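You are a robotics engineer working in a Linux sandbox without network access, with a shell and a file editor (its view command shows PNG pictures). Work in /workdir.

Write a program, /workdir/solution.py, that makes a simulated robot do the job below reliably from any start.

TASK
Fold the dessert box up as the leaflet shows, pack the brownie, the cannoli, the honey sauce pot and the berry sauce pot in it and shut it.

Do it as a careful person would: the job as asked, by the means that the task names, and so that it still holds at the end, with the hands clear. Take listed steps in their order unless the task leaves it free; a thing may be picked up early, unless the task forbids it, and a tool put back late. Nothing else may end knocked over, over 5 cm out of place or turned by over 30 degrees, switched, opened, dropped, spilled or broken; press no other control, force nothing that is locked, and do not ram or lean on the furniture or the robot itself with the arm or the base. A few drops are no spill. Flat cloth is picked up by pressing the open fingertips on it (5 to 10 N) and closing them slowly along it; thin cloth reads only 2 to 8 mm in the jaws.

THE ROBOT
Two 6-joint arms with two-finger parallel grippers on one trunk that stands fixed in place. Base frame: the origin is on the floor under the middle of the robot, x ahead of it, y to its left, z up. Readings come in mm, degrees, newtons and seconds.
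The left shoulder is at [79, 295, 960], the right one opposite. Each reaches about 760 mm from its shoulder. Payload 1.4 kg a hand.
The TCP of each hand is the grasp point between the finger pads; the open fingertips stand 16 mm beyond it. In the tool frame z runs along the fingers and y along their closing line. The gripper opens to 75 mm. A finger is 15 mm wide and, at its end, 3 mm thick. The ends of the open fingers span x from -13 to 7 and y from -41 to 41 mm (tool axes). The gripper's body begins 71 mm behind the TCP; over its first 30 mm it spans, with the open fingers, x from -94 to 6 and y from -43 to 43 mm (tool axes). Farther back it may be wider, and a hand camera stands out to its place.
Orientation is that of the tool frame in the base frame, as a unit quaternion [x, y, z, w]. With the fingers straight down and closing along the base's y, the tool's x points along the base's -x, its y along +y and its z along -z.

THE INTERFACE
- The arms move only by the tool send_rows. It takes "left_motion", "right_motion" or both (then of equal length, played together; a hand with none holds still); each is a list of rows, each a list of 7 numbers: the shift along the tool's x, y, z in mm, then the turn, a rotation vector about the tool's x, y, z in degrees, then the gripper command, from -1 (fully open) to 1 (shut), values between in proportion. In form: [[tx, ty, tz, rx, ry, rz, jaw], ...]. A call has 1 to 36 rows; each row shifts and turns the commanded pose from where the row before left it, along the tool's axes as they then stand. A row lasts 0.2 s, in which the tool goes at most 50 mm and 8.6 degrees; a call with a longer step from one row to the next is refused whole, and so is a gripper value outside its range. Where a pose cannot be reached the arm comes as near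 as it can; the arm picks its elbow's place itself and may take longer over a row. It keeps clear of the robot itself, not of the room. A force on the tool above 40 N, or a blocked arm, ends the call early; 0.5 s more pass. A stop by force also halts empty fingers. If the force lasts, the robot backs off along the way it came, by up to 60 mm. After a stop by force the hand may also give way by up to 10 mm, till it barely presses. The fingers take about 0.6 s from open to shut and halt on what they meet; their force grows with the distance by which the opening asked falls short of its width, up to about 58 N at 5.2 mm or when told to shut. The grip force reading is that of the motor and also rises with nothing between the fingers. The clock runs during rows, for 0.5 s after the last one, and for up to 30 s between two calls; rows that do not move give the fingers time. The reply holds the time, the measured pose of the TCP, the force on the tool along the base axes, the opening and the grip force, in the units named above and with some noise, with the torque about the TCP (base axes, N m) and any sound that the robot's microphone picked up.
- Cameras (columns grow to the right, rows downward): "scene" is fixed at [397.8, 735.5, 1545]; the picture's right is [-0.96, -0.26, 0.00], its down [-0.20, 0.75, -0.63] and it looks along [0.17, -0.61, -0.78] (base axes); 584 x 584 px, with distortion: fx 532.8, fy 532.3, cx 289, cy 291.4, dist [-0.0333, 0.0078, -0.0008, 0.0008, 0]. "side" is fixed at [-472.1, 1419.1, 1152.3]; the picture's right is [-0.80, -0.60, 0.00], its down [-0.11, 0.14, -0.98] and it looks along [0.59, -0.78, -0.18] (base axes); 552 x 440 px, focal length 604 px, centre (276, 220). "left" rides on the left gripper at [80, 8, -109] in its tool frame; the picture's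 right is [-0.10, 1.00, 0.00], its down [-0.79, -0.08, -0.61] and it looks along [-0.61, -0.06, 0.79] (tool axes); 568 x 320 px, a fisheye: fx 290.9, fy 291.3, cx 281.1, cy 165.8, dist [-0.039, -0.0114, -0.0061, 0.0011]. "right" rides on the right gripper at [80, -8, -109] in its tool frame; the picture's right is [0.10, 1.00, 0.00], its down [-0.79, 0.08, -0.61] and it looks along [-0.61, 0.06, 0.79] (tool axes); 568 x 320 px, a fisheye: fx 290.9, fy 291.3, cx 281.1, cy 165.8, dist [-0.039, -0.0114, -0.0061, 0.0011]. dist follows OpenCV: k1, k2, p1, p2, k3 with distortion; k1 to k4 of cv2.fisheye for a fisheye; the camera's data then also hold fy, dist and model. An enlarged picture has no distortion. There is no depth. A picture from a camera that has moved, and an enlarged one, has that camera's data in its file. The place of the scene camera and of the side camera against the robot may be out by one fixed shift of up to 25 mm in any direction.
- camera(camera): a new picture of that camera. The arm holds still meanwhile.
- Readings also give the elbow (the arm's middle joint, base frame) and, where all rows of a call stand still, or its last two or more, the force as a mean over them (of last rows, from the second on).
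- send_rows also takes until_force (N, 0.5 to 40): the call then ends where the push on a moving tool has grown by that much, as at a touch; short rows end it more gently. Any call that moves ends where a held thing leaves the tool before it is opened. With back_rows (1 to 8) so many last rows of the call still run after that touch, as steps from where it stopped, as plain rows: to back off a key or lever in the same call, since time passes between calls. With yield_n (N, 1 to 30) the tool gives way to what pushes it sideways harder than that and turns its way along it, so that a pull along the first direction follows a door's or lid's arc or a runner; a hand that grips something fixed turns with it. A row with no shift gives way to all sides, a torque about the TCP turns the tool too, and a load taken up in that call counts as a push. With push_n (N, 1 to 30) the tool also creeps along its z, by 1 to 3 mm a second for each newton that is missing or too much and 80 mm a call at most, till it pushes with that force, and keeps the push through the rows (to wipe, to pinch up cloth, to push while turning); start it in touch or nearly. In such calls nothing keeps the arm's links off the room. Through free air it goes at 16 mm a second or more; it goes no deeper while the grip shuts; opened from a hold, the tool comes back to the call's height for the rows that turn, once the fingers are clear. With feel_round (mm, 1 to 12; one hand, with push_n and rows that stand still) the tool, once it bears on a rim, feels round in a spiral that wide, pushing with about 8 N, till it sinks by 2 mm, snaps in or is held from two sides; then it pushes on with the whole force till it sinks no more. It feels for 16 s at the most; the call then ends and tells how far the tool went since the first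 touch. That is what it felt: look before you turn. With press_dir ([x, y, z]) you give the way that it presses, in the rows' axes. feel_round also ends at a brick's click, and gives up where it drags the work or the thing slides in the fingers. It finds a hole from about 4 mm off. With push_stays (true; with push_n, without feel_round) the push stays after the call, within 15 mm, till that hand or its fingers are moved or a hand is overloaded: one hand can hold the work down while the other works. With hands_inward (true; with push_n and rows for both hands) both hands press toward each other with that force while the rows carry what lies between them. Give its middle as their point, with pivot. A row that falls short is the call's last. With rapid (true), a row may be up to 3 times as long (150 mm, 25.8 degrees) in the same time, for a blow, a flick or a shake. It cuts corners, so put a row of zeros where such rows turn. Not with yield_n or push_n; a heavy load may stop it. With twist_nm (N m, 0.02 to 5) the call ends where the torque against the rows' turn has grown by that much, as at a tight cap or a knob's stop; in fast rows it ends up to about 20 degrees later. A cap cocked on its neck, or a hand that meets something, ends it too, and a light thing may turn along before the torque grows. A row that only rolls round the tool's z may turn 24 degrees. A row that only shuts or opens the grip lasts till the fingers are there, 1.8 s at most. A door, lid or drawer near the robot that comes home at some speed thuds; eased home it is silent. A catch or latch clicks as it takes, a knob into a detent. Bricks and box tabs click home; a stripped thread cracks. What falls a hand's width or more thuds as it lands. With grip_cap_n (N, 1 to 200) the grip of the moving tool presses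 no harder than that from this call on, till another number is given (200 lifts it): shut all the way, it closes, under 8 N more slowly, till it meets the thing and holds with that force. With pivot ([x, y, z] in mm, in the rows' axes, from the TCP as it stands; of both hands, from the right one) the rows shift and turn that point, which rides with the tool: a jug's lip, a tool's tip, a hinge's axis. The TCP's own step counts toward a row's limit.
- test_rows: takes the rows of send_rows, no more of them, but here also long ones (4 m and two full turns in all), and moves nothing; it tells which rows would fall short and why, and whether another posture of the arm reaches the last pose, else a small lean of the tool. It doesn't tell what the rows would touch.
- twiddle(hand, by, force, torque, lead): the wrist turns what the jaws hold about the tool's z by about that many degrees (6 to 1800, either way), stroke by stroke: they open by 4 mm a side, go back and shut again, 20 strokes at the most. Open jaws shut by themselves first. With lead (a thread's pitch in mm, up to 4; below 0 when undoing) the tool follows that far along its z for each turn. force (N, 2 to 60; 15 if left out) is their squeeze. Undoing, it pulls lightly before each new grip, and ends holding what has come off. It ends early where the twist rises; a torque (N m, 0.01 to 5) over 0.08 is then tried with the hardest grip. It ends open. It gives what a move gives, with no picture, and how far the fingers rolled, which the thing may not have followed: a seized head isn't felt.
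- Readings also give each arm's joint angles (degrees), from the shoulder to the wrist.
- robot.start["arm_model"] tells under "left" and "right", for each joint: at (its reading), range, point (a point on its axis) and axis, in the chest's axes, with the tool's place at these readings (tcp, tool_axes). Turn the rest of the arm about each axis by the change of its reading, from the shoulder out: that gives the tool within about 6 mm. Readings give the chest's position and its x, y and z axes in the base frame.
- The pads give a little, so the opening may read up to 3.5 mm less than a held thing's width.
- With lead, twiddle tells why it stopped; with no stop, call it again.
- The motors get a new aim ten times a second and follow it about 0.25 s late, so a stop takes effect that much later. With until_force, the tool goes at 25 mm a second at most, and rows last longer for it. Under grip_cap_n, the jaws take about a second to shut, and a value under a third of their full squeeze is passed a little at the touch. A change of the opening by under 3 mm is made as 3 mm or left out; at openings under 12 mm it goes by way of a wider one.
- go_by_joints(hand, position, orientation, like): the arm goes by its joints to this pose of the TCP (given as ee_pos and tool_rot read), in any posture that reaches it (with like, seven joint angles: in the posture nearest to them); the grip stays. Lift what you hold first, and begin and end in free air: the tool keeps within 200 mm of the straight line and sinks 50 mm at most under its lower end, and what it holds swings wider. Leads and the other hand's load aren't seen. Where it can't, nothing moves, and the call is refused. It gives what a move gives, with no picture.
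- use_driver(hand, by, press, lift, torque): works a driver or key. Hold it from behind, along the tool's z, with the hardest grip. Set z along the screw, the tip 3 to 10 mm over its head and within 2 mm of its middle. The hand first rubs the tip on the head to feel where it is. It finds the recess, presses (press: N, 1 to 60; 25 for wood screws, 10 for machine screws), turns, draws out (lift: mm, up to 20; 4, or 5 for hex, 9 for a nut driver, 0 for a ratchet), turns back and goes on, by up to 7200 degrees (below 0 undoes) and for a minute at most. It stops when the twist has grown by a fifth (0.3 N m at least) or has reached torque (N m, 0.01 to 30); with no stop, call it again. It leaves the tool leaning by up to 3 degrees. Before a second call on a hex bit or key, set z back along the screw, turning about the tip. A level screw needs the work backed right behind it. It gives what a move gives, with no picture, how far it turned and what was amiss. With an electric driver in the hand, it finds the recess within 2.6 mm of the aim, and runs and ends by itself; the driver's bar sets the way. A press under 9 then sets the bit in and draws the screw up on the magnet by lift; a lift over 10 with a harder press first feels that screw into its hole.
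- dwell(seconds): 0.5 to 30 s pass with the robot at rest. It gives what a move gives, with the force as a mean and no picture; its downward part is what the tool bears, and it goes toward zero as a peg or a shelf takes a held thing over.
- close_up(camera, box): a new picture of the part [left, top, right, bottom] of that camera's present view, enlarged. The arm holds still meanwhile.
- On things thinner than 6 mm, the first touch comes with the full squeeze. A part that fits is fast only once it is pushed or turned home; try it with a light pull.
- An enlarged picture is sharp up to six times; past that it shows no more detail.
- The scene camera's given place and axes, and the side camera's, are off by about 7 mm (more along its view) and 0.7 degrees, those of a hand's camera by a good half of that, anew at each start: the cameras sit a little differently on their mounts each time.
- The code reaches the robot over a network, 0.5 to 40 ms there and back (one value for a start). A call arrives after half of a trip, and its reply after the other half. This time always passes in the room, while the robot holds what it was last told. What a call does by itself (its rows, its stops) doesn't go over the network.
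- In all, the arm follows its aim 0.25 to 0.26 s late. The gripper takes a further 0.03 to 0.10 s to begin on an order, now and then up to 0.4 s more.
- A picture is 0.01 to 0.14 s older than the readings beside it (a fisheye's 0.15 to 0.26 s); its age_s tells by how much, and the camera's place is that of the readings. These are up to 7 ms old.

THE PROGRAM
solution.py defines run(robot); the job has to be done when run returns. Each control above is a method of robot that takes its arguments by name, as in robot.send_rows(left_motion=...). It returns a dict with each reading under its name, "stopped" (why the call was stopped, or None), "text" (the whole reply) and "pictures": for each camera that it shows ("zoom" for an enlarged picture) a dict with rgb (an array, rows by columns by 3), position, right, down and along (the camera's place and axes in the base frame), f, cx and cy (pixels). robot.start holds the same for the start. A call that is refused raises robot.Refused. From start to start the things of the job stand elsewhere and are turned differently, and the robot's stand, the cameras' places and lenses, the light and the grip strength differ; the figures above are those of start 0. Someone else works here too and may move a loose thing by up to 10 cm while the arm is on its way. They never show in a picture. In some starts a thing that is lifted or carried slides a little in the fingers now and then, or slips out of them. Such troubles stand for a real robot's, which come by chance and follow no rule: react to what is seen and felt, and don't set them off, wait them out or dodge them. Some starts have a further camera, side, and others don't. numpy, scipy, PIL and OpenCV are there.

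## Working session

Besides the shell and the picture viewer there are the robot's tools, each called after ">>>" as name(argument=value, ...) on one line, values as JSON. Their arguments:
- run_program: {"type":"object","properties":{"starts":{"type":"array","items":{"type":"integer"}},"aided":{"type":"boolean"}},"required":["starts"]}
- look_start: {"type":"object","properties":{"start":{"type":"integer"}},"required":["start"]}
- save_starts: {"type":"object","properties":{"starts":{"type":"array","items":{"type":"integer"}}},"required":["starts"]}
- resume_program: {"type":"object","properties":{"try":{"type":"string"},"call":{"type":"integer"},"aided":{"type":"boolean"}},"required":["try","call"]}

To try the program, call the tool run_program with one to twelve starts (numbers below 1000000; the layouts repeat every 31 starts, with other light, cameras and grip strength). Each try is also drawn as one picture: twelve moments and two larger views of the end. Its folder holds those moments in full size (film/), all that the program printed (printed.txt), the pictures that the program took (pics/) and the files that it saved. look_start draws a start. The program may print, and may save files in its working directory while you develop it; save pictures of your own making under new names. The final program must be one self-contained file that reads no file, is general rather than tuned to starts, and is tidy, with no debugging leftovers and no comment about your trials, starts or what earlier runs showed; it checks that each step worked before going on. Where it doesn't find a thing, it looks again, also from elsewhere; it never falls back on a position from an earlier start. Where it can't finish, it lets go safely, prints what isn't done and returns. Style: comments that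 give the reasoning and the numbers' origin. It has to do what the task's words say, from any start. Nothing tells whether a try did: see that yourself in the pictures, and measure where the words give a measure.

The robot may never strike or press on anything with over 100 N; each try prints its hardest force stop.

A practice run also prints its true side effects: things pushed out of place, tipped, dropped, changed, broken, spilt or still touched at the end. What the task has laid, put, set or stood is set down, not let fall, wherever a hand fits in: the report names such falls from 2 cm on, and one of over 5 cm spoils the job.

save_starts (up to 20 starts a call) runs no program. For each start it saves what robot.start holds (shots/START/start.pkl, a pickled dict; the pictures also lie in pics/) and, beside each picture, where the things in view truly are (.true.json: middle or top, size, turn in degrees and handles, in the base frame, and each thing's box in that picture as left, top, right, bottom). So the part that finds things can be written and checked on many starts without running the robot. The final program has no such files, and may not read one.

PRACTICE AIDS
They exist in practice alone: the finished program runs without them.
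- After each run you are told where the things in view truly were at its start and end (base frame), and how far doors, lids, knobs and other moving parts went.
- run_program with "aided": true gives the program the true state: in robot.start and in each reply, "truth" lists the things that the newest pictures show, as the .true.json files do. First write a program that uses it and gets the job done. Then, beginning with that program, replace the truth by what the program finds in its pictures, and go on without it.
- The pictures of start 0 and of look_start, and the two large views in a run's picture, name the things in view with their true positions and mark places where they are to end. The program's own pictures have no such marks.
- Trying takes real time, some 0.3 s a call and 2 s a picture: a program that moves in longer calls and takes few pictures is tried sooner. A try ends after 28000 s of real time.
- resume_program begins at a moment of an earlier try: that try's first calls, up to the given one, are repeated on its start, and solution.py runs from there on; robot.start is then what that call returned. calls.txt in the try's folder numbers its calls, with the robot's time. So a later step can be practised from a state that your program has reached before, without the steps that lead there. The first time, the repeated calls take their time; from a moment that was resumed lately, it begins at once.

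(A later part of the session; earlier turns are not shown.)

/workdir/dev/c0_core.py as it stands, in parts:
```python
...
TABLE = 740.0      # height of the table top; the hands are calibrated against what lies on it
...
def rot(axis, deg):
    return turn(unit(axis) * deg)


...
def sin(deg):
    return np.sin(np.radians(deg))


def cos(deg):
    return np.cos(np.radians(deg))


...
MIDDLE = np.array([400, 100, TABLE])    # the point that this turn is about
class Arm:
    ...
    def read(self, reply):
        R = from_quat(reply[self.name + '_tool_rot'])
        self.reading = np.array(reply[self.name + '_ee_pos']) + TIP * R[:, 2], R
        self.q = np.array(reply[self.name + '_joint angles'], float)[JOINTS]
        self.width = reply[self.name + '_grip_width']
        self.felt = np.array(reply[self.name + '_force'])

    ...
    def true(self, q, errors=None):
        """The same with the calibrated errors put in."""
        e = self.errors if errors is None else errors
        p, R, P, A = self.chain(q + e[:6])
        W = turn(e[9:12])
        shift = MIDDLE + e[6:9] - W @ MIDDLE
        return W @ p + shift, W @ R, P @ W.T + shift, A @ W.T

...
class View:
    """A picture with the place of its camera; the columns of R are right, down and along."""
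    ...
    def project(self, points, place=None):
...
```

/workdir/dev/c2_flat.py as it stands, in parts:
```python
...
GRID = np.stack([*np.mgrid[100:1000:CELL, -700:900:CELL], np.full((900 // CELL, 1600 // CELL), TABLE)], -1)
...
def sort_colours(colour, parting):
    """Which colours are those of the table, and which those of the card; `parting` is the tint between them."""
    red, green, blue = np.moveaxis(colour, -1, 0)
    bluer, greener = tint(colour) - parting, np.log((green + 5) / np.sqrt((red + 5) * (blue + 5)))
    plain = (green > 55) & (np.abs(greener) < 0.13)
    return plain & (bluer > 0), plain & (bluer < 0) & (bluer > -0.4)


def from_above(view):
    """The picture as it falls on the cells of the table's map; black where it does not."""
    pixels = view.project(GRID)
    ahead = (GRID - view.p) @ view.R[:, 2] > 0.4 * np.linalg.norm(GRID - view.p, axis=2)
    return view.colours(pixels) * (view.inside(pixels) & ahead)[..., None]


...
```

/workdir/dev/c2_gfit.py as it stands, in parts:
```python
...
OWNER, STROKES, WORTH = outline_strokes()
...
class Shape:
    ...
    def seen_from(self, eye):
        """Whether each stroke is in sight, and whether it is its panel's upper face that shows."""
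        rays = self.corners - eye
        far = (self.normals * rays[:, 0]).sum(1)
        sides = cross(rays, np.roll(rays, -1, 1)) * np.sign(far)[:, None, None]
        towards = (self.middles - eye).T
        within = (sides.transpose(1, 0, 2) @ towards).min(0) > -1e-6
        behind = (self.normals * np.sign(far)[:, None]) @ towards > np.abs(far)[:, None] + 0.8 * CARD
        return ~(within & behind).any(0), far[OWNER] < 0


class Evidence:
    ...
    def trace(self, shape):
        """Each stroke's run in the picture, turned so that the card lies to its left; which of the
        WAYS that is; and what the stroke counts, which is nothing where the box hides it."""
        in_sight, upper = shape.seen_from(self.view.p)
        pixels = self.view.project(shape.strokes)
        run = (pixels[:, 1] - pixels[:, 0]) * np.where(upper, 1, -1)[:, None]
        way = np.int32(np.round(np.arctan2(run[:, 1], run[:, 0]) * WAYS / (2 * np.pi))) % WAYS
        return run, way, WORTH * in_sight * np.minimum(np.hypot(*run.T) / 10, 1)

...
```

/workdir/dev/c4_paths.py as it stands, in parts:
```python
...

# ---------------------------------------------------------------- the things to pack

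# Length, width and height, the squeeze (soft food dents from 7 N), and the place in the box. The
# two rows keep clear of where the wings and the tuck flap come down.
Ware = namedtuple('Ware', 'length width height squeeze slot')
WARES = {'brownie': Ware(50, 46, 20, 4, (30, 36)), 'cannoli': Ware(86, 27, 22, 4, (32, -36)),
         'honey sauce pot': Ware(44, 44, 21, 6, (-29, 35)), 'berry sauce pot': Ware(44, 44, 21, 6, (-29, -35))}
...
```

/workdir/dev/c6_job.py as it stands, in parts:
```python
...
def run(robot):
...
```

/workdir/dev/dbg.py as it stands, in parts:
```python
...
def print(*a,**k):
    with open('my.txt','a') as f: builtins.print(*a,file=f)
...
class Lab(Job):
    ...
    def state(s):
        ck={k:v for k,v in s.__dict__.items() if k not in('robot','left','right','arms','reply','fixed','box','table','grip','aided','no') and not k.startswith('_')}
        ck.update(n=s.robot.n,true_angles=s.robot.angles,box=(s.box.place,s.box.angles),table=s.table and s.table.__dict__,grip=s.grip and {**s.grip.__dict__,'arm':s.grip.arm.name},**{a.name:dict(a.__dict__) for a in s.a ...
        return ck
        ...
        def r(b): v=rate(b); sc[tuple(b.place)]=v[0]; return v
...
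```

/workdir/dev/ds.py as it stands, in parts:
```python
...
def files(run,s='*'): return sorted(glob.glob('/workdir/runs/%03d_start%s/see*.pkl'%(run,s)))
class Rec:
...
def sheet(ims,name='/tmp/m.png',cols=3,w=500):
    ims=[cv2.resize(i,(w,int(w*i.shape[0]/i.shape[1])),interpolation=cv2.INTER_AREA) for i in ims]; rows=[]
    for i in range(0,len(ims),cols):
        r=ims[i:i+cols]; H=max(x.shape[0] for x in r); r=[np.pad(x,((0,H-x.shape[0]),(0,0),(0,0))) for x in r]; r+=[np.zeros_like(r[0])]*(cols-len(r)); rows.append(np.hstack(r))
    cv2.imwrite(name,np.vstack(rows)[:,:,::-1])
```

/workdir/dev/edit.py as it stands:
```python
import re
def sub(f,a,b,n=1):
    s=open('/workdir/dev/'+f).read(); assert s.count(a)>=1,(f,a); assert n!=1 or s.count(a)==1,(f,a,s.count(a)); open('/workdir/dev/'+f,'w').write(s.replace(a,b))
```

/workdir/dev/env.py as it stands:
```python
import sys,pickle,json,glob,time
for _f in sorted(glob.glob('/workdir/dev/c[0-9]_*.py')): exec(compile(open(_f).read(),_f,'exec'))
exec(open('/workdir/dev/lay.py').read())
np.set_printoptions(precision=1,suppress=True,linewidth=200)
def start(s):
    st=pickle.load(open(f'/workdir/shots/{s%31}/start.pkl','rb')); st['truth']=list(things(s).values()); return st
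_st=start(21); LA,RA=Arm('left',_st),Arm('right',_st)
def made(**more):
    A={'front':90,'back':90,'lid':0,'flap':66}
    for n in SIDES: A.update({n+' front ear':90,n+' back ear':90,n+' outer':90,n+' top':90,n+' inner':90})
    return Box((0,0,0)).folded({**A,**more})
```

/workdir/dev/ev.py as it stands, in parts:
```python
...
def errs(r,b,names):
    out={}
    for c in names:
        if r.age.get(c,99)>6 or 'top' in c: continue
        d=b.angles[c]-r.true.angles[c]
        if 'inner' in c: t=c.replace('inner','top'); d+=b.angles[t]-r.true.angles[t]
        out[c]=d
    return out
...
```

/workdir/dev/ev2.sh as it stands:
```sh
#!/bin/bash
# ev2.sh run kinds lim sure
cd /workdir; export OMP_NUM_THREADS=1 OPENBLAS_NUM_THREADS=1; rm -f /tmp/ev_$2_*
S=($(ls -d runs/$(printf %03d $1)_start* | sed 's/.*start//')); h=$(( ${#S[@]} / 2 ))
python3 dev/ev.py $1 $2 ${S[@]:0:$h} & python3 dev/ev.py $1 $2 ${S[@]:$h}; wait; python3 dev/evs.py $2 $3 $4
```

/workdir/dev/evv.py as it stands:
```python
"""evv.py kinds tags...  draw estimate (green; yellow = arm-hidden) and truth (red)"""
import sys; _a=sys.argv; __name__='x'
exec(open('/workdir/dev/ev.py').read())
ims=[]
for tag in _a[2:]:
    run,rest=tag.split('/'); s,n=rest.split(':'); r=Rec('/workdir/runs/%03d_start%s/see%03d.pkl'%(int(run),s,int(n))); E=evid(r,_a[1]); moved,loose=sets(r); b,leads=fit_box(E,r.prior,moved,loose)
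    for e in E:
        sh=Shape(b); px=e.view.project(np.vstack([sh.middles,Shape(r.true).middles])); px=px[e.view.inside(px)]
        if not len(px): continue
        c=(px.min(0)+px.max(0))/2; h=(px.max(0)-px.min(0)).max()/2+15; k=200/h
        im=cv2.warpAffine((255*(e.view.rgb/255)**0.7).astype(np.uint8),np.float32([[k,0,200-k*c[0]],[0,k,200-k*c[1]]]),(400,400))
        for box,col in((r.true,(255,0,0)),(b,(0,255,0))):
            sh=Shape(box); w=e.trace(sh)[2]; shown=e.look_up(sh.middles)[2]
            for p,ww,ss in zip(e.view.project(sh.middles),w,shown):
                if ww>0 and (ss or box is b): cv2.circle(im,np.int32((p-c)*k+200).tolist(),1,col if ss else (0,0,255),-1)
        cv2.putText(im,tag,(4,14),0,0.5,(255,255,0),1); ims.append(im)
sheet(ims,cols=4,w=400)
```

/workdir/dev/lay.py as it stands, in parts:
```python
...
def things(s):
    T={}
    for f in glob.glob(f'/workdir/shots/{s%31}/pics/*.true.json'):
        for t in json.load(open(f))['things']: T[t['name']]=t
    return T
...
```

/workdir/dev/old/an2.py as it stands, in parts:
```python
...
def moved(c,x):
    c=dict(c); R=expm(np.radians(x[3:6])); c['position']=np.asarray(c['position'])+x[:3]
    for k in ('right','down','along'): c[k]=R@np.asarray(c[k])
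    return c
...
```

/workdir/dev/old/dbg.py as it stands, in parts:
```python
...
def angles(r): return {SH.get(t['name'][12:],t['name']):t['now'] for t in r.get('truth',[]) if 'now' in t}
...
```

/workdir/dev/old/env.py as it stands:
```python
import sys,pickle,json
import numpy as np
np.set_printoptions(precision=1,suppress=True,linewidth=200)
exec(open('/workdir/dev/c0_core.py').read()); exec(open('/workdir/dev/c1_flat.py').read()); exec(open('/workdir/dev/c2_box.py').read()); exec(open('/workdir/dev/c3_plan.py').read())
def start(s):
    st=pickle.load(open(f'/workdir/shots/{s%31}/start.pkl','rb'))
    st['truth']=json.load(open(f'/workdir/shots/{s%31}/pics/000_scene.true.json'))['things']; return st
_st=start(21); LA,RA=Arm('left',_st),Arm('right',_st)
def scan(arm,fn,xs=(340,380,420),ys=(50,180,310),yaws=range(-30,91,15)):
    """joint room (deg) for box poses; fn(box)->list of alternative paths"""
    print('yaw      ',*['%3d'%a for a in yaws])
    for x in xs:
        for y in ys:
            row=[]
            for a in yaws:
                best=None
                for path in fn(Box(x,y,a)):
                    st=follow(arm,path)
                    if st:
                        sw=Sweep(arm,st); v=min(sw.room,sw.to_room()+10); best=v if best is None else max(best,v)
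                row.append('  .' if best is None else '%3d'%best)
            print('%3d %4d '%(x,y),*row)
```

```bash
cd /workdir; export OMP_NUM_THREADS=1 OPENBLAS_NUM_THREADS=1; python3 - <<'E'
exec(open('/workdir/dev/edit.py').read())
sub('ev.py',"    loose=[","""    if r.tag<'069' and any('outer' in c for c in moved): moved=[c for c in moved if 'ear' in c and r.prior.angles[c]==92 and isinstance(r.prior.angles[c],int)] or moved[:3]
    loose=[""")
sub('ev.py',"r.age.get(c,99)>6","r.age.get(c,99)>=len(r.views)")
E
dev/ev2.sh 68 sh 13; dev/ev2.sh 68 s 13 3;
```

```text
319 cpu 0.5 place 50/90/99 [1.3 2.6 3.4] [0.3 0.7 1.3]
F:1.0/3.0/8 tk:0.6/3.0/7 B:1.0/2.0/3 lid:1.0/3.1/7 be:1.0/3.3/138 w:1.9/3.5/10 fe:2.0/9.4/89 I:8.6/28.5/32 O:3.1/10.7/16
sure 319
068/0:019 [-2.  1. -1.] P10 off [-3. -0. -1.] rI=0+31(-0)
068/0:021 [-0.  0. -0.] P9 off [ 0. -2. -0.] rI=2+16(9)
068/1:011 [1. 3. 0.] P7 off [0. 0. 0.] rbe=-44+136(0)
068/1:016 [ 1. -3.  1.] P2 off [2. 2. 0.] rI=70+15(3)
068/1:017 [ 2. -1.  0.] P5 off [7. 3. 2.] rI=70+23(2)
068/1:018 [ 3. -2.  0.] P7 off [10.  5.  1.] rI=108-28(1)
068/1:020 [ 1. -3.  1.] P2 off [5. 6. 1.] rI=109-32(4)
068/24:014 [ 2.  0. -0.] P12 off [0. 0. 0.] rbe=-46+138(-0)
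068/24:016 [ 1. -1. -0.] P7 off [2. 2. 1.] rfe=88-89(4)
068/24:017 [-1. -1. -2.] P13 off [3. 4. 2.] rI=21-30(1)
068/24:024 [-2.  0. -1.] P10 off [-0.  0. -1.] rI=71-23(2)
068/24:026 [ 2.  1. -0.] P18 off [-20. -16.  -5.] rfe=119-35
068/24:027 [ 1.  0. -0.] P9 off [-1. -5. -2.] rfe=88+21
068/24:029 [ 1.  0. -1.] P31 off [-1. -0. -1.] rO=12+16
068/6:012 [1. 1. 0.] P28 off [0. 0. 0.] rbe=92-97(2)
068/6:016 [ 3. -0.  0.] P23 off [2. 2. 1.] rfe=90+14
319 cpu 0.4 place 50/90/99 [1.2 2.5 3.2] [0.3 0.7 1.3]
F:1.8/3.4/22 tk:1.0/3.8/8 B:1.1/2.3/8 lid:1.1/3.5/7 be:1.1/3.4/138 w:2.2/4.3/10 fe:1.3/8.1/89 I:7.2/30.0/72 O:2.7/7.7/10
sure 224
068/0:021 [-0.  0. -0.] P9 off [ 0. -2. -0.] rI=2+16(9)
068/0:024 [-2. -0. -1.] P11 off [ 1. -0. -1.] rfe=90-18
068/1:015 [ 2. -2.  0.] P5 off [11.  3.  1.] F=92-22
068/24:016 [ 1. -1. -0.] P7 off [2. 2. 1.] rfe=88-89(4)
068/24:027 [ 1.  0. -0.] P9 off [-1. -5. -2.] rfe=88+21
```

```bash
cd /workdir; export OMP_NUM_THREADS=1 OPENBLAS_NUM_THREADS=1; grep -c cpu /tmp/fake_all.txt; grep -i 'failed\|FAKE\|Error' /tmp/fake_all.txt | cut -c1-330; python3 dev/evv.py sh 68/24:16 68/24:14 68/6:12 68/1:11 68/1:20
```

```text
31
  FAKE travel right ['travel', 'lift_side'] [ 40.  -3. 296.]
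  FAKE travel right ['travel', 'shut_lid'] [-1. 41. 99.]
  FAKE travel right ['travel', 'pack'] [ -6.  61. 398.]
```

View /tmp/m.png

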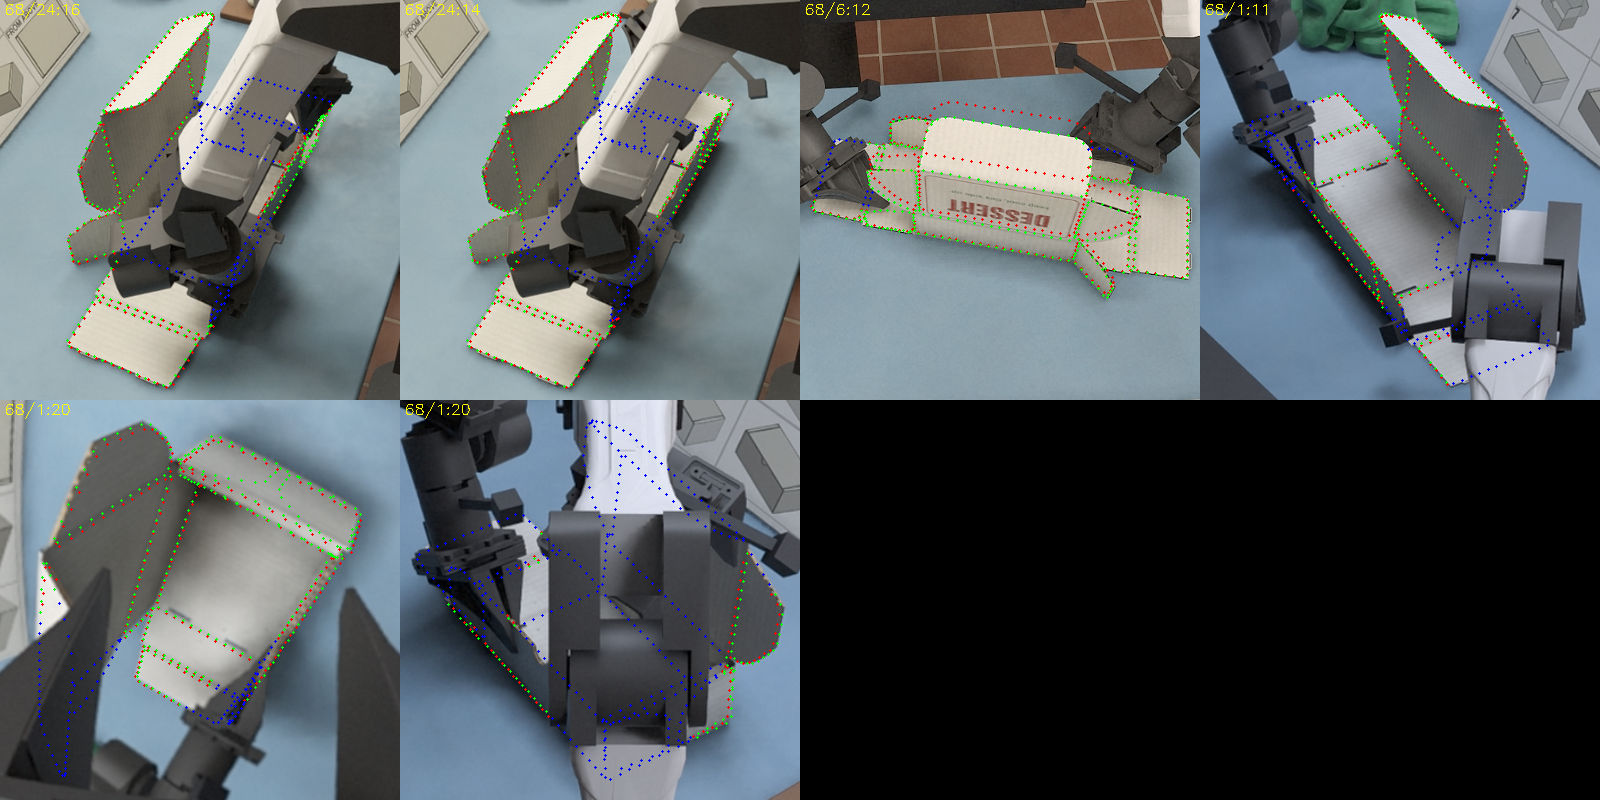

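```bash
cd /workdir; export OMP_NUM_THREADS=1 OPENBLAS_NUM_THREADS=1; python3 - <<'E'
import pickle,glob,numpy as np
np.set_printoptions(precision=0,suppress=True)
for f in sorted(glob.glob('runs/*/log.pkl')):
    try: L=pickle.load(open(f,'rb'))
    except Exception as e: continue
    last={}
    for e in L:
        if not isinstance(e,dict) or 'wares' not in e: break
        cur={k:np.array(v[:2]) for k,v in e['wares'].items()}
        if len(e['box'])>3: cur['box']=np.array(e['box'][:2])
        for k,v in cur.items():
            if k in last and np.linalg.norm(v-last[k])>20 and e['where'][0][0] not in('carry',) and not(k!='box' and 'pack' in str(e['where'])): print(f[5:18],e['n'],round(e['t']),k,last[k],v-last[k],e['where'])
        last.update(cur)
E
ls runs | tail -30 | tr '\n' ' '; cat runs/068_start0/printed.txt | head -20; ls runs/068_start0 | grep -v see
```

```text
067_start1/lo 137 217 box [385. 160.] [11. 17.] [('raise_back', 1569), ('until', 1335)]
067_start1/lo 143 230 box [396. 177.] [36. 40.] [('raise_back', 1571), ('until', 1335)]
067_start1/lo 196 318 box [410. 175.] [30. 38.] [('raise_back', 1571), ('until', 1335)]
067_start14/l 111 176 box [461. 200.] [37.  2.] [('let_go', 365), ('free_hands', 1358)]
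067_start19/l 75 123 box [393.  48.] [27. -9.] [('curl', 1486), ('raise_front', 1497)]
067_start19/l 300 490 box [428. 154.] [-39. -14.] [('roll_side', 1658), ('attempt', 1672)]
068_start0/lo 105 214 box [461. 252.] [34.  8.] [('let_go', 374), ('free_hands', 1369)]
068_start0/lo 296 620 box [464. 272.] [-24.  -7.] [('lift_side', 1643), ('attempt', 1696)]
068_start1/lo 56 104 box [341. 288.] [49.  6.] [('curl', 1499), ('raise_front', 1510)]
068_start12/l 50 93 box [441. 109.] [27.  3.] [('curl', 1499), ('raise_front', 1510)]
068_start17/l 59 112 box [468. 186.] [32. -1.] [('curl', 1499), ('raise_front', 1510)]
068_start17/l 184 397 box [433.  71.] [-80. 158.] [('travel', 922), ('park', 926)]
068_start21/l 56 106 box [372. 152.] [40. -3.] [('curl', 1499), ('raise_front', 1510)]
068_start24/l 53 100 box [301. 225.] [26. -8.] [('curl', 1499), ('raise_front', 1510)]
068_start24/l 55 105 box [327. 217.] [-18.  11.] [('curl', 1495), ('raise_front', 1510)]
068_start24/l 56 108 box [309. 228.] [25. -8.] [('curl', 1499), ('raise_front', 1510)]
068_start24/l 321 611 box [441. 253.] [-21.  -7.] [('lift_side', 1643), ('attempt', 1696)]
068_start24/l 351 664 box [411. 137.] [-21. -17.] [('roll_side', 1678), ('attempt', 1692)]
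068_start28/l 56 101 box [417. 249.] [ 29. -11.] [('curl', 1499), ('raise_front', 1510)]
068_start3/lo 91 168 box [307. 184.] [25. 10.] [('curl', 1499), ('raise_front', 1510)]
068_start6/lo 49 87 box [372. 293.] [-19.   7.] [('curl', 1495), ('raise_front', 1510)]
068_start6/lo 58 114 box [354. 243.] [24.  6.] [('let_go', 374), ('release', 1404)]
068_start6/lo 98 197 cannoli [541. -85.] [-20. -23.] [('travel', 922), ('raise_back', 1562)]
068_start9/lo 56 101 box [320. 210.] [32. 10.] [('curl', 1499), ('raise_front', 1510)]
055_start21 056_start21 057_start21 058_start21 059_start21 060_start21 061_start21 062_start21 063_start21 064_start21 065_start21 066_start21 067_start1 067_start14 067_start19 067_start21 067_start24 067_start6 068_start0 068_start1 068_start12 068_start14 068_start17 068_start19 068_start21 068_start24 068_start28 068_start3 068_start6 068_start9 calls.txt
film
film.png
log.pkl
my.txt
pics
printed.txt
solution.py
table.png
```

```bash
cd /workdir; export OMP_NUM_THREADS=1 OPENBLAS_NUM_THREADS=1; python3 - <<'E'
import pickle,glob,numpy as np
np.set_printoptions(precision=0,suppress=True)
for f in sorted(glob.glob('runs/06[78]*/log.pkl')):
    L=pickle.load(open(f,'rb')); last={}
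    for i,e in enumerate(L):
        cur={k:np.array(v[:4]) for k,v in e['wares'].items()}
        for k,v in cur.items():
            if k in last and np.linalg.norm((v-last[k])[:2])>3 and 'pack' not in str(e['where']): print(f[5:18],e['n'],round(e['t']),k,last[k],v-last[k],e['where'],'R',np.array(L[i-1]['r']['right_ee_pos']),np.array(e['r']['right_ee_pos']))
        last.update(cur)
L=pickle.load(open('runs/068_start17/log.pkl','rb'))
for e in L[-6:]: print(e['n'],e['where'],np.array(e['box'],float),np.array(e['r']['left_ee_pos']),np.array(e['r']['right_ee_pos']),e['r']['left_grip_width'],e['r'].get('stopped'))
E
tail -5 runs/068_start17/my.txt; cat runs/068_start6/printed.txt | head; sed -n 95,100p runs/068_start6/calls.txt | cut -c1-200
```

```text
068_start0/lo 633 1124 cannoli [485. 116. 754. -48.] [ 3. -1.  0. -1.] [('fold_wing', 1793), ('until', 1346)] R [482.  38. 794.] [483.  37. 794.]
068_start0/lo 634 1126 brownie [433. 172. 753. -47.] [-3. -1.  0.  1.] [('fold_wing', 1794), ('until', 1346)] R [483.  37. 794.] [483.  37. 794.]
068_start0/lo 649 1150 brownie [432. 171. 753. -47.] [11. -3.  0. -2.] [('fold_wing', 1792), ('until', 1346)] R [484.  36. 794.] [487.  32. 794.]
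068_start0/lo 649 1150 cannoli [487. 115. 754. -48.] [ 9. -6.  0. -4.] [('fold_wing', 1792), ('until', 1346)] R [484.  36. 794.] [487.  32. 794.]
068_start0/lo 649 1150 honey sauce pot [391. 133. 753. -86.] [ 9. -1.  0. -3.] [('fold_wing', 1792), ('until', 1346)] R [484.  36. 794.] [487.  32. 794.]
068_start0/lo 649 1150 berry sauce pot [440.  82. 753. -87.] [ 7. -4.  0. -2.] [('fold_wing', 1792), ('until', 1346)] R [484.  36. 794.] [487.  32. 794.]
068_start0/lo 674 1191 brownie [445. 169. 753. -49.] [ 23. -12.   0. -48.] [('carry', 1411), ('bring', 1437)] R [ 275. -428.  959.] [ 275. -428.  959.]
068_start0/lo 674 1191 cannoli [499. 110. 754. -52.] [-38. -33.   0. -48.] [('carry', 1411), ('bring', 1437)] R [ 275. -428.  959.] [ 275. -428.  959.]
068_start0/lo 674 1191 honey sauce pot [402. 133. 754. -89.] [ 13.  29.  -1. -51.] [('carry', 1411), ('bring', 1437)] R [ 275. -428.  959.] [ 275. -428.  959.]
068_start0/lo 674 1191 berry sauce pot [450.  79. 754. -89.] [-49.  12.   0. -52.] [('carry', 1411), ('bring', 1437)] R [ 275. -428.  959.] [ 275. -428.  959.]
068_start0/lo 686 1208 brownie [468. 156. 753. -97.] [6. 4. 0. 5.] [('take', 1389), ('arrange', 1466)] R [ 274. -428.  959.] [ 274. -428.  959.]
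068_start0/lo 686 1208 cannoli [ 460.   77.  754. -100.] [14.  3.  0.  6.] [('take', 1389), ('arrange', 1466)] R [ 274. -428.  959.] [ 274. -428.  959.]
068_start0/lo 686 1208 honey sauce pot [ 415.  162.  753. -141.] [ 6. -1.  1.  5.] [('take', 1389), ('arrange', 1466)] R [ 274. -428.  959.] [ 274. -428.  959.]
068_start0/lo 686 1208 berry sauce pot [ 400.   91.  753. -142.] [15. -2.  1.  5.] [('take', 1389), ('arrange', 1466)] R [ 274. -428.  959.] [ 274. -428.  959.]
068_start0/lo 688 1211 brownie [474. 160. 753. -92.] [-3. -4.  0. -4.] [('carry', 1411), ('arrange', 1469)] R [ 274. -428.  959.] [ 273. -428.  959.]
068_start0/lo 688 1211 cannoli [474.  80. 754. -94.] [-8. -4.  0. -3.] [('carry', 1411), ('arrange', 1469)] R [ 274. -428.  959.] [ 273. -428.  959.]
068_start0/lo 688 1211 honey sauce pot [ 421.  161.  754. -136.] [-3. -1.  0. -3.] [('carry', 1411), ('arrange', 1469)] R [ 274. -428.  959.] [ 273. -428.  959.]
068_start0/lo 688 1211 berry sauce pot [ 415.   89.  754. -137.] [-8. -1.  0. -4.] [('carry', 1411), ('arrange', 1469)] R [ 274. -428.  959.] [ 273. -428.  959.]
068_start0/lo 701 1229 cannoli [462.  74. 754. -99.] [3. 2. 0. 1.] [('fold_wing', 1792), ('until', 1346)] R [467.   6. 891.] [499.   7. 885.]
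068_start0/lo 702 1231 brownie [471. 156. 753. -96.] [3. 2. 0. 2.] [('fold_wing', 1793), ('until', 1346)] R [499.   7. 885.] [490.  12. 887.]
068_start0/lo 702 1231 cannoli [465.  76. 754. -98.] [5. 2. 0. 2.] [('fold_wing', 1793), ('until', 1346)] R [499.   7. 885.] [490.  12. 887.]
068_start0/lo 702 1231 honey sauce pot [ 418.  160.  753. -140.] [3. 1. 0. 2.] [('fold_wing', 1793), ('until', 1346)] R [499.   7. 885.] [490.  12. 887.]
068_start0/lo 702 1231 berry sauce pot [ 406.   88.  753. -141.] [5. 1. 0. 1.] [('fold_wing', 1793), ('until', 1346)] R [499.   7. 885.] [490.  12. 887.]
068_start0/lo 713 1258 brownie [474. 158. 753. -95.] [ -3.  29.   5. -10.] [('carry', 1411), ('bring', 1437)] R [ 278. -430.  961.] [ 276. -429.  961.]
068_start0/lo 713 1258 cannoli [469.  78. 754. -97.] [-15.  31.   9.  -9.] [('carry', 1411), ('bring', 1437)] R [ 278. -430.  961.] [ 276. -429.  961.]
068_start0/lo 713 1258 honey sauce pot [ 421.  161.  753. -139.] [-1. 38.  4. -9.] [('carry', 1411), ('bring', 1437)] R [ 278. -430.  961.] [ 276. -429.  961.]
068_start0/lo 713 1258 berry sauce pot [ 411.   89.  753. -140.] [-13.  40.   8. -10.] [('carry', 1411), ('bring', 1437)] R [ 278. -430.  961.] [ 276. -429.  961.]
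068_start0/lo 715 1261 brownie [ 472.  187.  758. -105.] [ 8.  2. -5. -4.] [('let_go', 374), ('release', 1404)] R [ 276. -429.  961.] [ 276. -429.  961.]
068_start0/lo 715 1261 cannoli [ 454.  109.  763. -106.] [ 3.  3. -9. -4.] [('let_go', 374), ('release', 1404)] R [ 276. -429.  961.] [ 276. -429.  961.]
068_start0/lo 715 1261 honey sauce pot [ 420.  199.  757. -148.] [ 7.  5. -4. -4.] [('let_go', 374), ('release', 1404)] R [ 276. -429.  961.] [ 276. -429.  961.]
068_start0/lo 715 1261 berry sauce pot [ 398.  130.  761. -150.] [ 3.  6. -8. -3.] [('let_go', 374), ('release', 1404)] R [ 276. -429.  961.] [ 276. -429.  961.]
068_start0/lo 723 1275 brownie [ 480.  189.  753. -109.] [-10.   6.   0.   3.] [('lower_lid', 1826), ('until', 1346)] R [ 275. -428.  960.] [ 275. -428.  960.]
068_start0/lo 723 1275 cannoli [ 457.  112.  754. -110.] [-7.  4.  0.  3.] [('lower_lid', 1826), ('until', 1346)] R [ 275. -428.  960.] [ 275. -428.  960.]
068_start0/lo 723 1275 honey sauce pot [ 427.  204.  753. -152.] [-10.   4.   0.   2.] [('lower_lid', 1826), ('until', 1346)] R [ 275. -428.  960.] [ 275. -428.  960.]
068_start0/lo 723 1275 berry sauce pot [ 401.  136.  753. -153.] [-7.  2.  0.  2.] [('lower_lid', 1826), ('until', 1346)] R [ 275. -428.  960.] [ 275. -428.  960.]
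068_start0/lo 738 1303 honey sauce pot [ 417.  209.  753. -151.] [ 2.  3.  0. -1.] [('shut_lid', 1844), ('until', 1346)] R [500. 137. 798.] [498. 139. 799.]
068_start0/lo 738 1303 berry sauce pot [ 393.  139.  753. -151.] [ 0.  4.  0. -2.] [('shut_lid', 1844), ('until', 1346)] R [500. 137. 798.] [498. 139. 799.]
068_start0/lo 739 1304 brownie [ 472.  197.  753. -109.] [ 8. -1.  0. -4.] [('shut_lid', 1844), ('until', 1346)] R [498. 139. 799.] [499. 139. 801.]
068_start0/lo 739 1304 honey sauce pot [ 419.  212.  753. -152.] [ 9.  2.  1. -4.] [('shut_lid', 1844), ('until', 1346)] R [498. 139. 799.] [499. 139. 801.]
068_start0/lo 739 1304 berry sauce pot [ 393.  143.  753. -153.] [ 5.  3.  0. -3.] [('shut_lid', 1844), ('until', 1346)] R [498. 139. 799.] [499. 139. 801.]
068_start0/lo 740 1305 honey sauce pot [ 428.  214.  754. -156.] [ 3.  1.  0. -1.] [('shut_lid', 1844), ('until', 1346)] R [499. 139. 801.] [501. 138. 802.]
068_start0/lo 744 1312 brownie [ 484.  195.  753. -114.] [-3.  1.  0.  1.] [('shut_lid', 1846), ('until', 1346)] R [501. 138. 802.] [510. 134. 804.]
068_start0/lo 745 1313 brownie [ 481.  196.  753. -113.] [-13.   1.   0.  -1.] [('shut_lid', 1847), ('until', 1346)] R [510. 134. 804.] [510. 134. 804.]
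068_start0/lo 745 1313 cannoli [ 453.  117.  754. -113.] [-15.   2.   0.  -1.] [('shut_lid', 1847), ('until', 1346)] R [510. 134. 804.] [510. 134. 804.]
068_start0/lo 745 1313 honey sauce pot [ 429.  214.  753. -156.] [-13.   2.   0.  -1.] [('shut_lid', 1847), ('until', 1346)] R [510. 134. 804.] [510. 134. 804.]
068_start0/lo 745 1313 berry sauce pot [ 398.  144.  753. -156.] [-14.   3.   0.  -1.] [('shut_lid', 1847), ('until', 1346)] R [510. 134. 804.] [510. 134. 804.]
068_start6/lo 98 197 cannoli [541. -85. 763. -78.] [-20. -23.   0.  -2.] [('travel', 922), ('raise_back', 1562)] R [ 278. -437.  948.] [493.  82. 804.]
181 [('mark', 1950), ('sense', 1979)] [433.  71. 743.  63.   1.] [402. 123. 938.] [581. -34. 779.] 1.9 None
182 [('let_go', 374), ('free_hands', 1369)] [433.  71. 743.  63.   1.] [402. 122. 938.] [547. -52. 838.] 1.9 None
183 [('regain', 311), ('travel', 891)] [433.  71. 743.  63.   1.] [402. 123. 939.] [547. -52. 839.] 1.9 None
184 [('travel', 922), ('park', 926)] [353. 229. 813. 109.  21.] [281. 433. 952.] [546. -52. 839.] 1.9 None
185 [('regain', 311), ('travel', 891)] [353. 229. 813. 109.  21.] [281. 433. 952.] [546. -52. 838.] 1.9 None
186 [('travel', 922), ('park', 926)] [353. 229. 813. 109.  21.] [281. 433. 952.] [ 273. -438.  962.] 1.9 None
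  [raise_back -10]
  !! 177 raise_back right hand out of reach, approached as far as the arm can: row 3 (row 3: the arm would meet the other arm; sho
trying again: out of reach
  until box [428.  77.  64.] off [-3. -4.  0.] B=-0? lid=6 lbe=1? rbe=0 call 181 t390
STOPPED it did not take in 4 tries
95 189.3 s close_up
96 189.3 s close_up
97 190.3 s dwell
98 196.9 s send_rows
99 198.3 s send_rows
100 200.0 s send_rows
```

```bash
cd /workdir; export OMP_NUM_THREADS=1 OPENBLAS_NUM_THREADS=1; python3 - <<'E'
exec(open('/workdir/dev/ds.py').read())
ims=[]
for n in (36,37,39,41,43):
    r=Rec('/workdir/runs/068_start0/see%03d.pkl'%n); ims.append(r.views[0].rgb)
    if n==36: ims.append(r.views[1].rgb[130:460])
for s in (21,6,1,14,24,19,3,9,12,17,28,0):
    r=Rec(files(68,s)[2]); v=r.views[0]; T=r.state['T']; c=np.array(r.things['brownie']['centre'])
    st=start(s); v=View(st['pictures']['scene']); p=v.project(c).astype(int); x,y=np.clip(p,[110,62],[584-110,584-62])
    ims.append(cv2.resize(v.rgb[y-62:y+62,x-110:x+110],(568,320),interpolation=cv2.INTER_CUBIC))
sheet(ims,cols=4,w=400)
E
```

```text
(no output)
```

View /tmp/m.png

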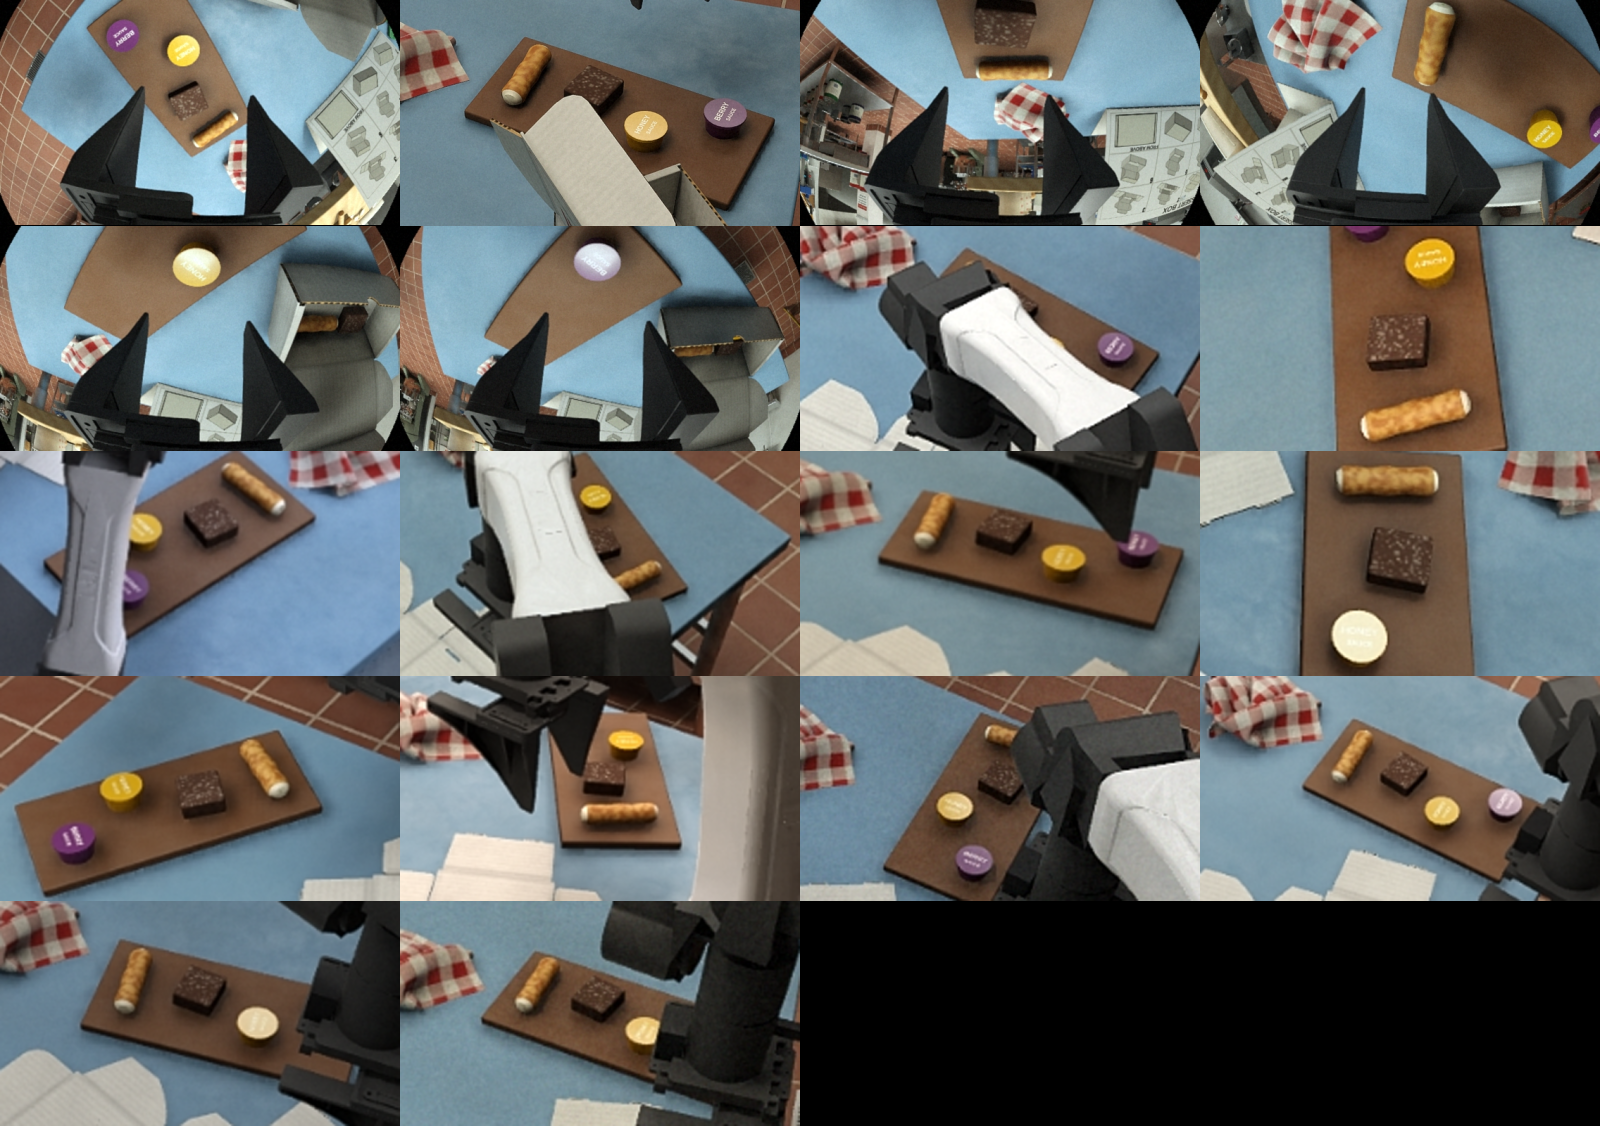

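```bash
cd /workdir; export OMP_NUM_THREADS=1 OPENBLAS_NUM_THREADS=1; python3 - <<'E'
exec(open('/workdir/dev/edit.py').read())
s=open('/workdir/dev/c4_paths.py').read()
i=s.index('\n\n# ---------------------------------------------------------------- the things to pack')
open('/workdir/dev/c4_paths.py','w').write(s[:i])
open('/workdir/dev/c4_wares.py','w').write(s[i:]+'''

def ware_colours(name, colour, parting):
    """How well each colour suits this thing (0 to 1), and what it may stand on: the brown board or
    the table. The pots' lids may glare, so their hue is asked for only faintly."""
    def over(value, low, high):
        return np.clip((value - low) / (high - low), 0, 1)
    red, green, blue = np.moveaxis(np.log(colour + 5), -1, 0)
    bluer, purple = blue - red - parting, (red + blue) / 2 - green
    board = (bluer < -0.4) & (bluer > -1.2) & (np.abs(purple - 0.03) < 0.13) & (green > 3.3)
    around = cv2.GaussianBlur(np.float32(np.dstack([board * green, board])), (0, 0), len(colour) / 12)
    lighter = green - around[..., 0] / (around[..., 1] + 1e-6)
    if name == 'brownie':
        crumb = cv2.morphologyEx(np.float32(lighter), cv2.MORPH_OPEN, np.ones((4, 4)))
        speckled = over(cv2.blur(np.float32(lighter) - crumb, (15, 15)), 0.02, 0.07)
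        suits = over(-crumb, 0.1, 0.3) * over(-cv2.blur(np.float32(bluer), (5, 5)), 0.15, 0.3) * (0.4 + 0.6 * speckled)
    elif name == 'berry sauce pot':
        suits = over(purple, 0.05, 0.13) * over(bluer, -0.5, -0.3)
    else:
        suits = np.maximum(over(lighter, 0.15, 0.4) * over(-bluer, 0.2, 0.35), over(green - blue, 0.7, 1.0)) * over(-purple, -0.1, -0.03)
    return np.float32(suits), np.float32((board | sort_colours(colour, parting)[0]) * (1 - suits))


def find_ware(view, parting, name, middle, reach):
    """Where within reach of a point the thing's silhouette is best filled by its colour and has
    bare ground round it. Gives how well (0 to 1), its foot, and the heading of its long side."""
    ware, cell = WARES[name], 1 if reach < 150 else 2
    height = TABLE + BOARD + (ware.height / 2 if name == 'cannoli' else ware.height)
    line = np.arange(-reach - 50, reach + 50, cell)
    grid = np.stack([*np.meshgrid(middle[0] + line, middle[1] + line, indexing='ij'), np.full((len(line),) * 2, height)], -1)
    colour = from_above(view, grid)
    suits, ground = ware_colours(name, colour, parting)
    best, spot = (0, None, None), np.asarray(middle)
    headings = [0] if 'pot' in name else np.arange(0, 180, 10)
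    for _ in range(2):      # the second time finely, and with the slant of the view at the place found
        slant = (view.p - spot)[:2] / (view.p[2] - height)
        if 'pot' in name:
            top = ware.width / 2 * np.array([(cos(a), sin(a)) for a in range(0, 360, 15)])
        else:
            top = np.array(list(product((-0.5, 0.5), repeat=2))) * (ware.length - 10 * (name == 'cannoli'), ware.width)
        best = 0, None, None
        for heading in headings:
            rim = top @ rot(Z, heading)[:2, :2].T
            if name == 'cannoli':
                rim = np.vstack([rim + 3 * slant, rim - 3 * slant])
            else:
                rim = np.vstack([rim, rim * (0.82 if 'pot' in name else 1) + ware.height * slant])
            shape = np.zeros((2 * (70 // cell) + 1,) * 2, np.uint8)
            cv2.fillConvexPoly(shape, cv2.convexHull(np.int32((rim[:, ::-1] / cell + 70 // cell) * 16)), 1, shift=4)
            ring = cv2.dilate(shape, cv2.getStructuringElement(cv2.MORPH_ELLIPSE, (2 * (8 // cell) + 1,) * 2)) - shape
            fit = np.prod([cv2.filter2D(v, -1, np.float32(k / k.sum()), borderType=cv2.BORDER_CONSTANT)
                           for v, k in ((suits, shape), (ground, ring))], 0)
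            if fit.max() > best[0]:
                best = fit.max(), grid.reshape(-1, 3)[fit.argmax()], heading
        if best[1] is None:
            return best
        spot, headings = best[1], [0] if 'pot' in name else best[2] + np.arange(-8, 9, 2)
    return best[0], np.array([*spot[:2], TABLE + BOARD]), best[2]
''')
sub('c4_wares.py',"Ware = namedtuple","BOARD = 12      # height of the board that the things stand on\nWare = namedtuple")
sub('c2_flat.py','''def from_above(view):
    """The picture as it falls on the cells of the table's map; black where it does not."""
    pixels = view.project(GRID)
    ahead = (GRID - view.p) @ view.R[:, 2] > 0.4 * np.linalg.norm(GRID - view.p, axis=2)''','''def from_above(view, grid=GRID):
    """The picture as it falls on the cells of a map; black where it does not."""
    pixels = view.project(grid)
    ahead = (grid - view.p) @ view.R[:, 2] > 0.4 * np.linalg.norm(grid - view.p, axis=2)''')
sub('c2_gfit.py',"return ~(within & behind).any(0), far[OWNER] < 0","return ~(within & behind).any(0), -(far / np.linalg.norm(rays[:, 0], axis=1))[OWNER]")
sub('c2_gfit.py',"and whether it is its panel's upper face that shows.","and how squarely its panel's upper face (1) or lower (-1) shows.")
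sub('c2_gfit.py',"in_sight, upper = shape","in_sight, facing = shape")
sub('c2_gfit.py',"np.where(upper, 1, -1)","np.sign(facing)")
sub('c2_gfit.py',"return run, way, WORTH * in_sight * np.minimum(np.hypot(*run.T) / 10, 1)","""once = np.minimum(0.4 + 2.5 * np.abs(facing), 1)      # seen edge on, two rims share one edge
        return run, way, WORTH * in_sight * once * np.minimum(np.hypot(*run.T) / 10, 1)""")
E
cat > dev/evw.py <<'E'
exec(open('/workdir/dev/ds.py').read())
def tw(r,name):
    T=r.state['T']; t=r.things[name]
    return np.array([*(rot(Z,T[2])@(np.array([*t['centre'][:2],TABLE])-MIDDLE)+MIDDLE)[:2]+T[:2],752]),t['yaw']+T[2]
def fmt(name,res,true):
    if res[1] is None: return '--'
    d=res[1]-true[0]; m=90 if name=='brownie' else 180
    return '%s %.2f(%.0f,%.0f%s)'%(name[:2],res[0],d[0],d[1],'' if 'pot' in name else ',%.0f'%((res[2]-true[1]+m/2)%m-m/2))
if __name__=='__main__':
    for n in (36,37,39,41,43):
        r=Rec('/workdir/runs/068_start0/see%03d.pkl'%n)
        for v in r.views[:1+(n==36)]:
            print(n,v.name,*[fmt(k,find_ware(v,r.state['parting'][v.name],k,tw(r,k)[0]+[20,-15,0],110),tw(r,k)) for k in (WARES if n==36 else [r.name])])
    for s in (21,6,1,14,24,19,3,9,12,17,28,0):
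        r=Rec(files(68,s)[2]); m=r.state['mounts']['scene']; v=View(start(s)['pictures']['scene']); v.p,v.R=v.p+m[0],m[1]@v.R; t=time.time()
        print(s,*[fmt(k,find_ware(v,r.state['parting']['scene'],k,np.array([500,-50,0]),300),tw(r,k)) for k in WARES],'%.1fs'%(time.time()-t))
    c=np.array([things(s)[k]['centre'] for s in range(31) for k in WARES]); print(c.min(0),c.max(0))
E
python3 dev/evw.py
```

```text
36 right br 0.21(-4,-2,0) ca 0.60(1,3,-2) ho 0.86(-1,-3) be 0.90(-3,-1)
36 scene br 0.24(-5,0,0) ca 0.53(-4,-1,0) ho 0.88(-2,-2) be 0.60(-3,-1)
37 right br 0.36(1,1,4)
39 right ca 0.58(-2,5,-2)
41 right ho 0.74(0,-1)
43 right be 0.21(0,1)
21 br 0.14(-142,-6,-14) ca 0.22(-341,-105,16) ho 0.21(-193,-132) be 0.74(2,-5) 1.4s
6 br 0.26(-240,180,1) ca 0.68(5,-3,1) ho 0.78(1,-2) be 0.67(1,-3) 1.3s
1 br 0.37(-4,-3,1) ca 0.48(4,-3,-3) ho 0.55(6,-2) be 0.35(11,-8) 1.2s
14 br 0.30(-200,-13,-13) ca 0.46(-1,-28,5) ho 0.63(5,-4) be 0.02(166,89) 1.2s
24 br 0.35(-3,11,9) ca 0.63(2,-2,-3) ho 0.76(1,-6) be 0.55(-1,-4) 1.3s
19 br 0.63(-1,-3,-2) ca 0.55(6,-6,-2) ho 0.80(1,-2) be 0.02(221,204) 1.2s
3 br 0.27(127,-64,9) ca 0.69(4,3,-3) ho 0.72(0,-4) be 0.70(1,-3) 1.1s
9 br 0.32(-2,14,17) ca 0.47(60,-149,51) ho 0.53(1,-5) be 0.06(160,215) 1.2s
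12 br 0.35(-5,15,2) ca 0.47(14,155,-70) ho 0.83(0,-4) be 0.79(-1,-3) 1.3s
17 br 0.32(-1,11,3) ca 0.58(2,-0,-5) ho 0.80(1,-5) be 0.33(0,-5) 1.3s
28 br 0.43(-0,14,8) ca 0.61(3,0,4) ho 0.87(0,-2) be 0.04(406,63) 1.1s
0 br 0.38(-377,15,-28) ca 0.64(1,-0,2) ho 0.53(4,-6) be 0.03(-70,-147) 1.2s
[ 278. -436.  762.] [650. -11. 763.]
```

```bash
cd /workdir; export OMP_NUM_THREADS=1 OPENBLAS_NUM_THREADS=1; cat > /tmp/w.py <<'E'
__name__='x'; exec(open('/workdir/dev/evw.py').read())
ims=[]
def show(v,parting,name,foot):
    line=np.arange(-160,160,1.); h=752+20
    grid=np.stack([*np.meshgrid(foot[0]+line,foot[1]+line,indexing='ij'),np.full((len(line),)*2,h)],-1); c=from_above(v,grid); s,g=ware_colours(name,c,parting)
    k=slice(100,220); ims.append(np.uint8(c[k,k])); ims.append(np.uint8(np.dstack([s,g*.5,0*g])*255)[k,k])
for n,i,name in ((36,0,'brownie'),(36,1,'brownie'),(37,0,'brownie'),(43,0,'berry sauce pot'),(39,0,'cannoli'),(36,0,'cannoli')):
    r=Rec('/workdir/runs/068_start0/see%03d.pkl'%n); v=r.views[i]; show(v,r.state['parting'][v.name],name,tw(r,name)[0])
for s,name in ((6,'brownie'),(3,'brownie'),(12,'brownie'),(28,'brownie'),(17,'berry sauce pot'),(12,'cannoli')):
    r=Rec(files(68,s)[2]); m=r.state['mounts']['scene']; v=View(start(s)['pictures']['scene']); v.p,v.R=v.p+m[0],m[1]@v.R; show(v,r.state['parting']['scene'],name,tw(r,name)[0])
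sheet(ims,cols=6,w=230)
E
python3 /tmp/w.py
```

```text
(no output)
```

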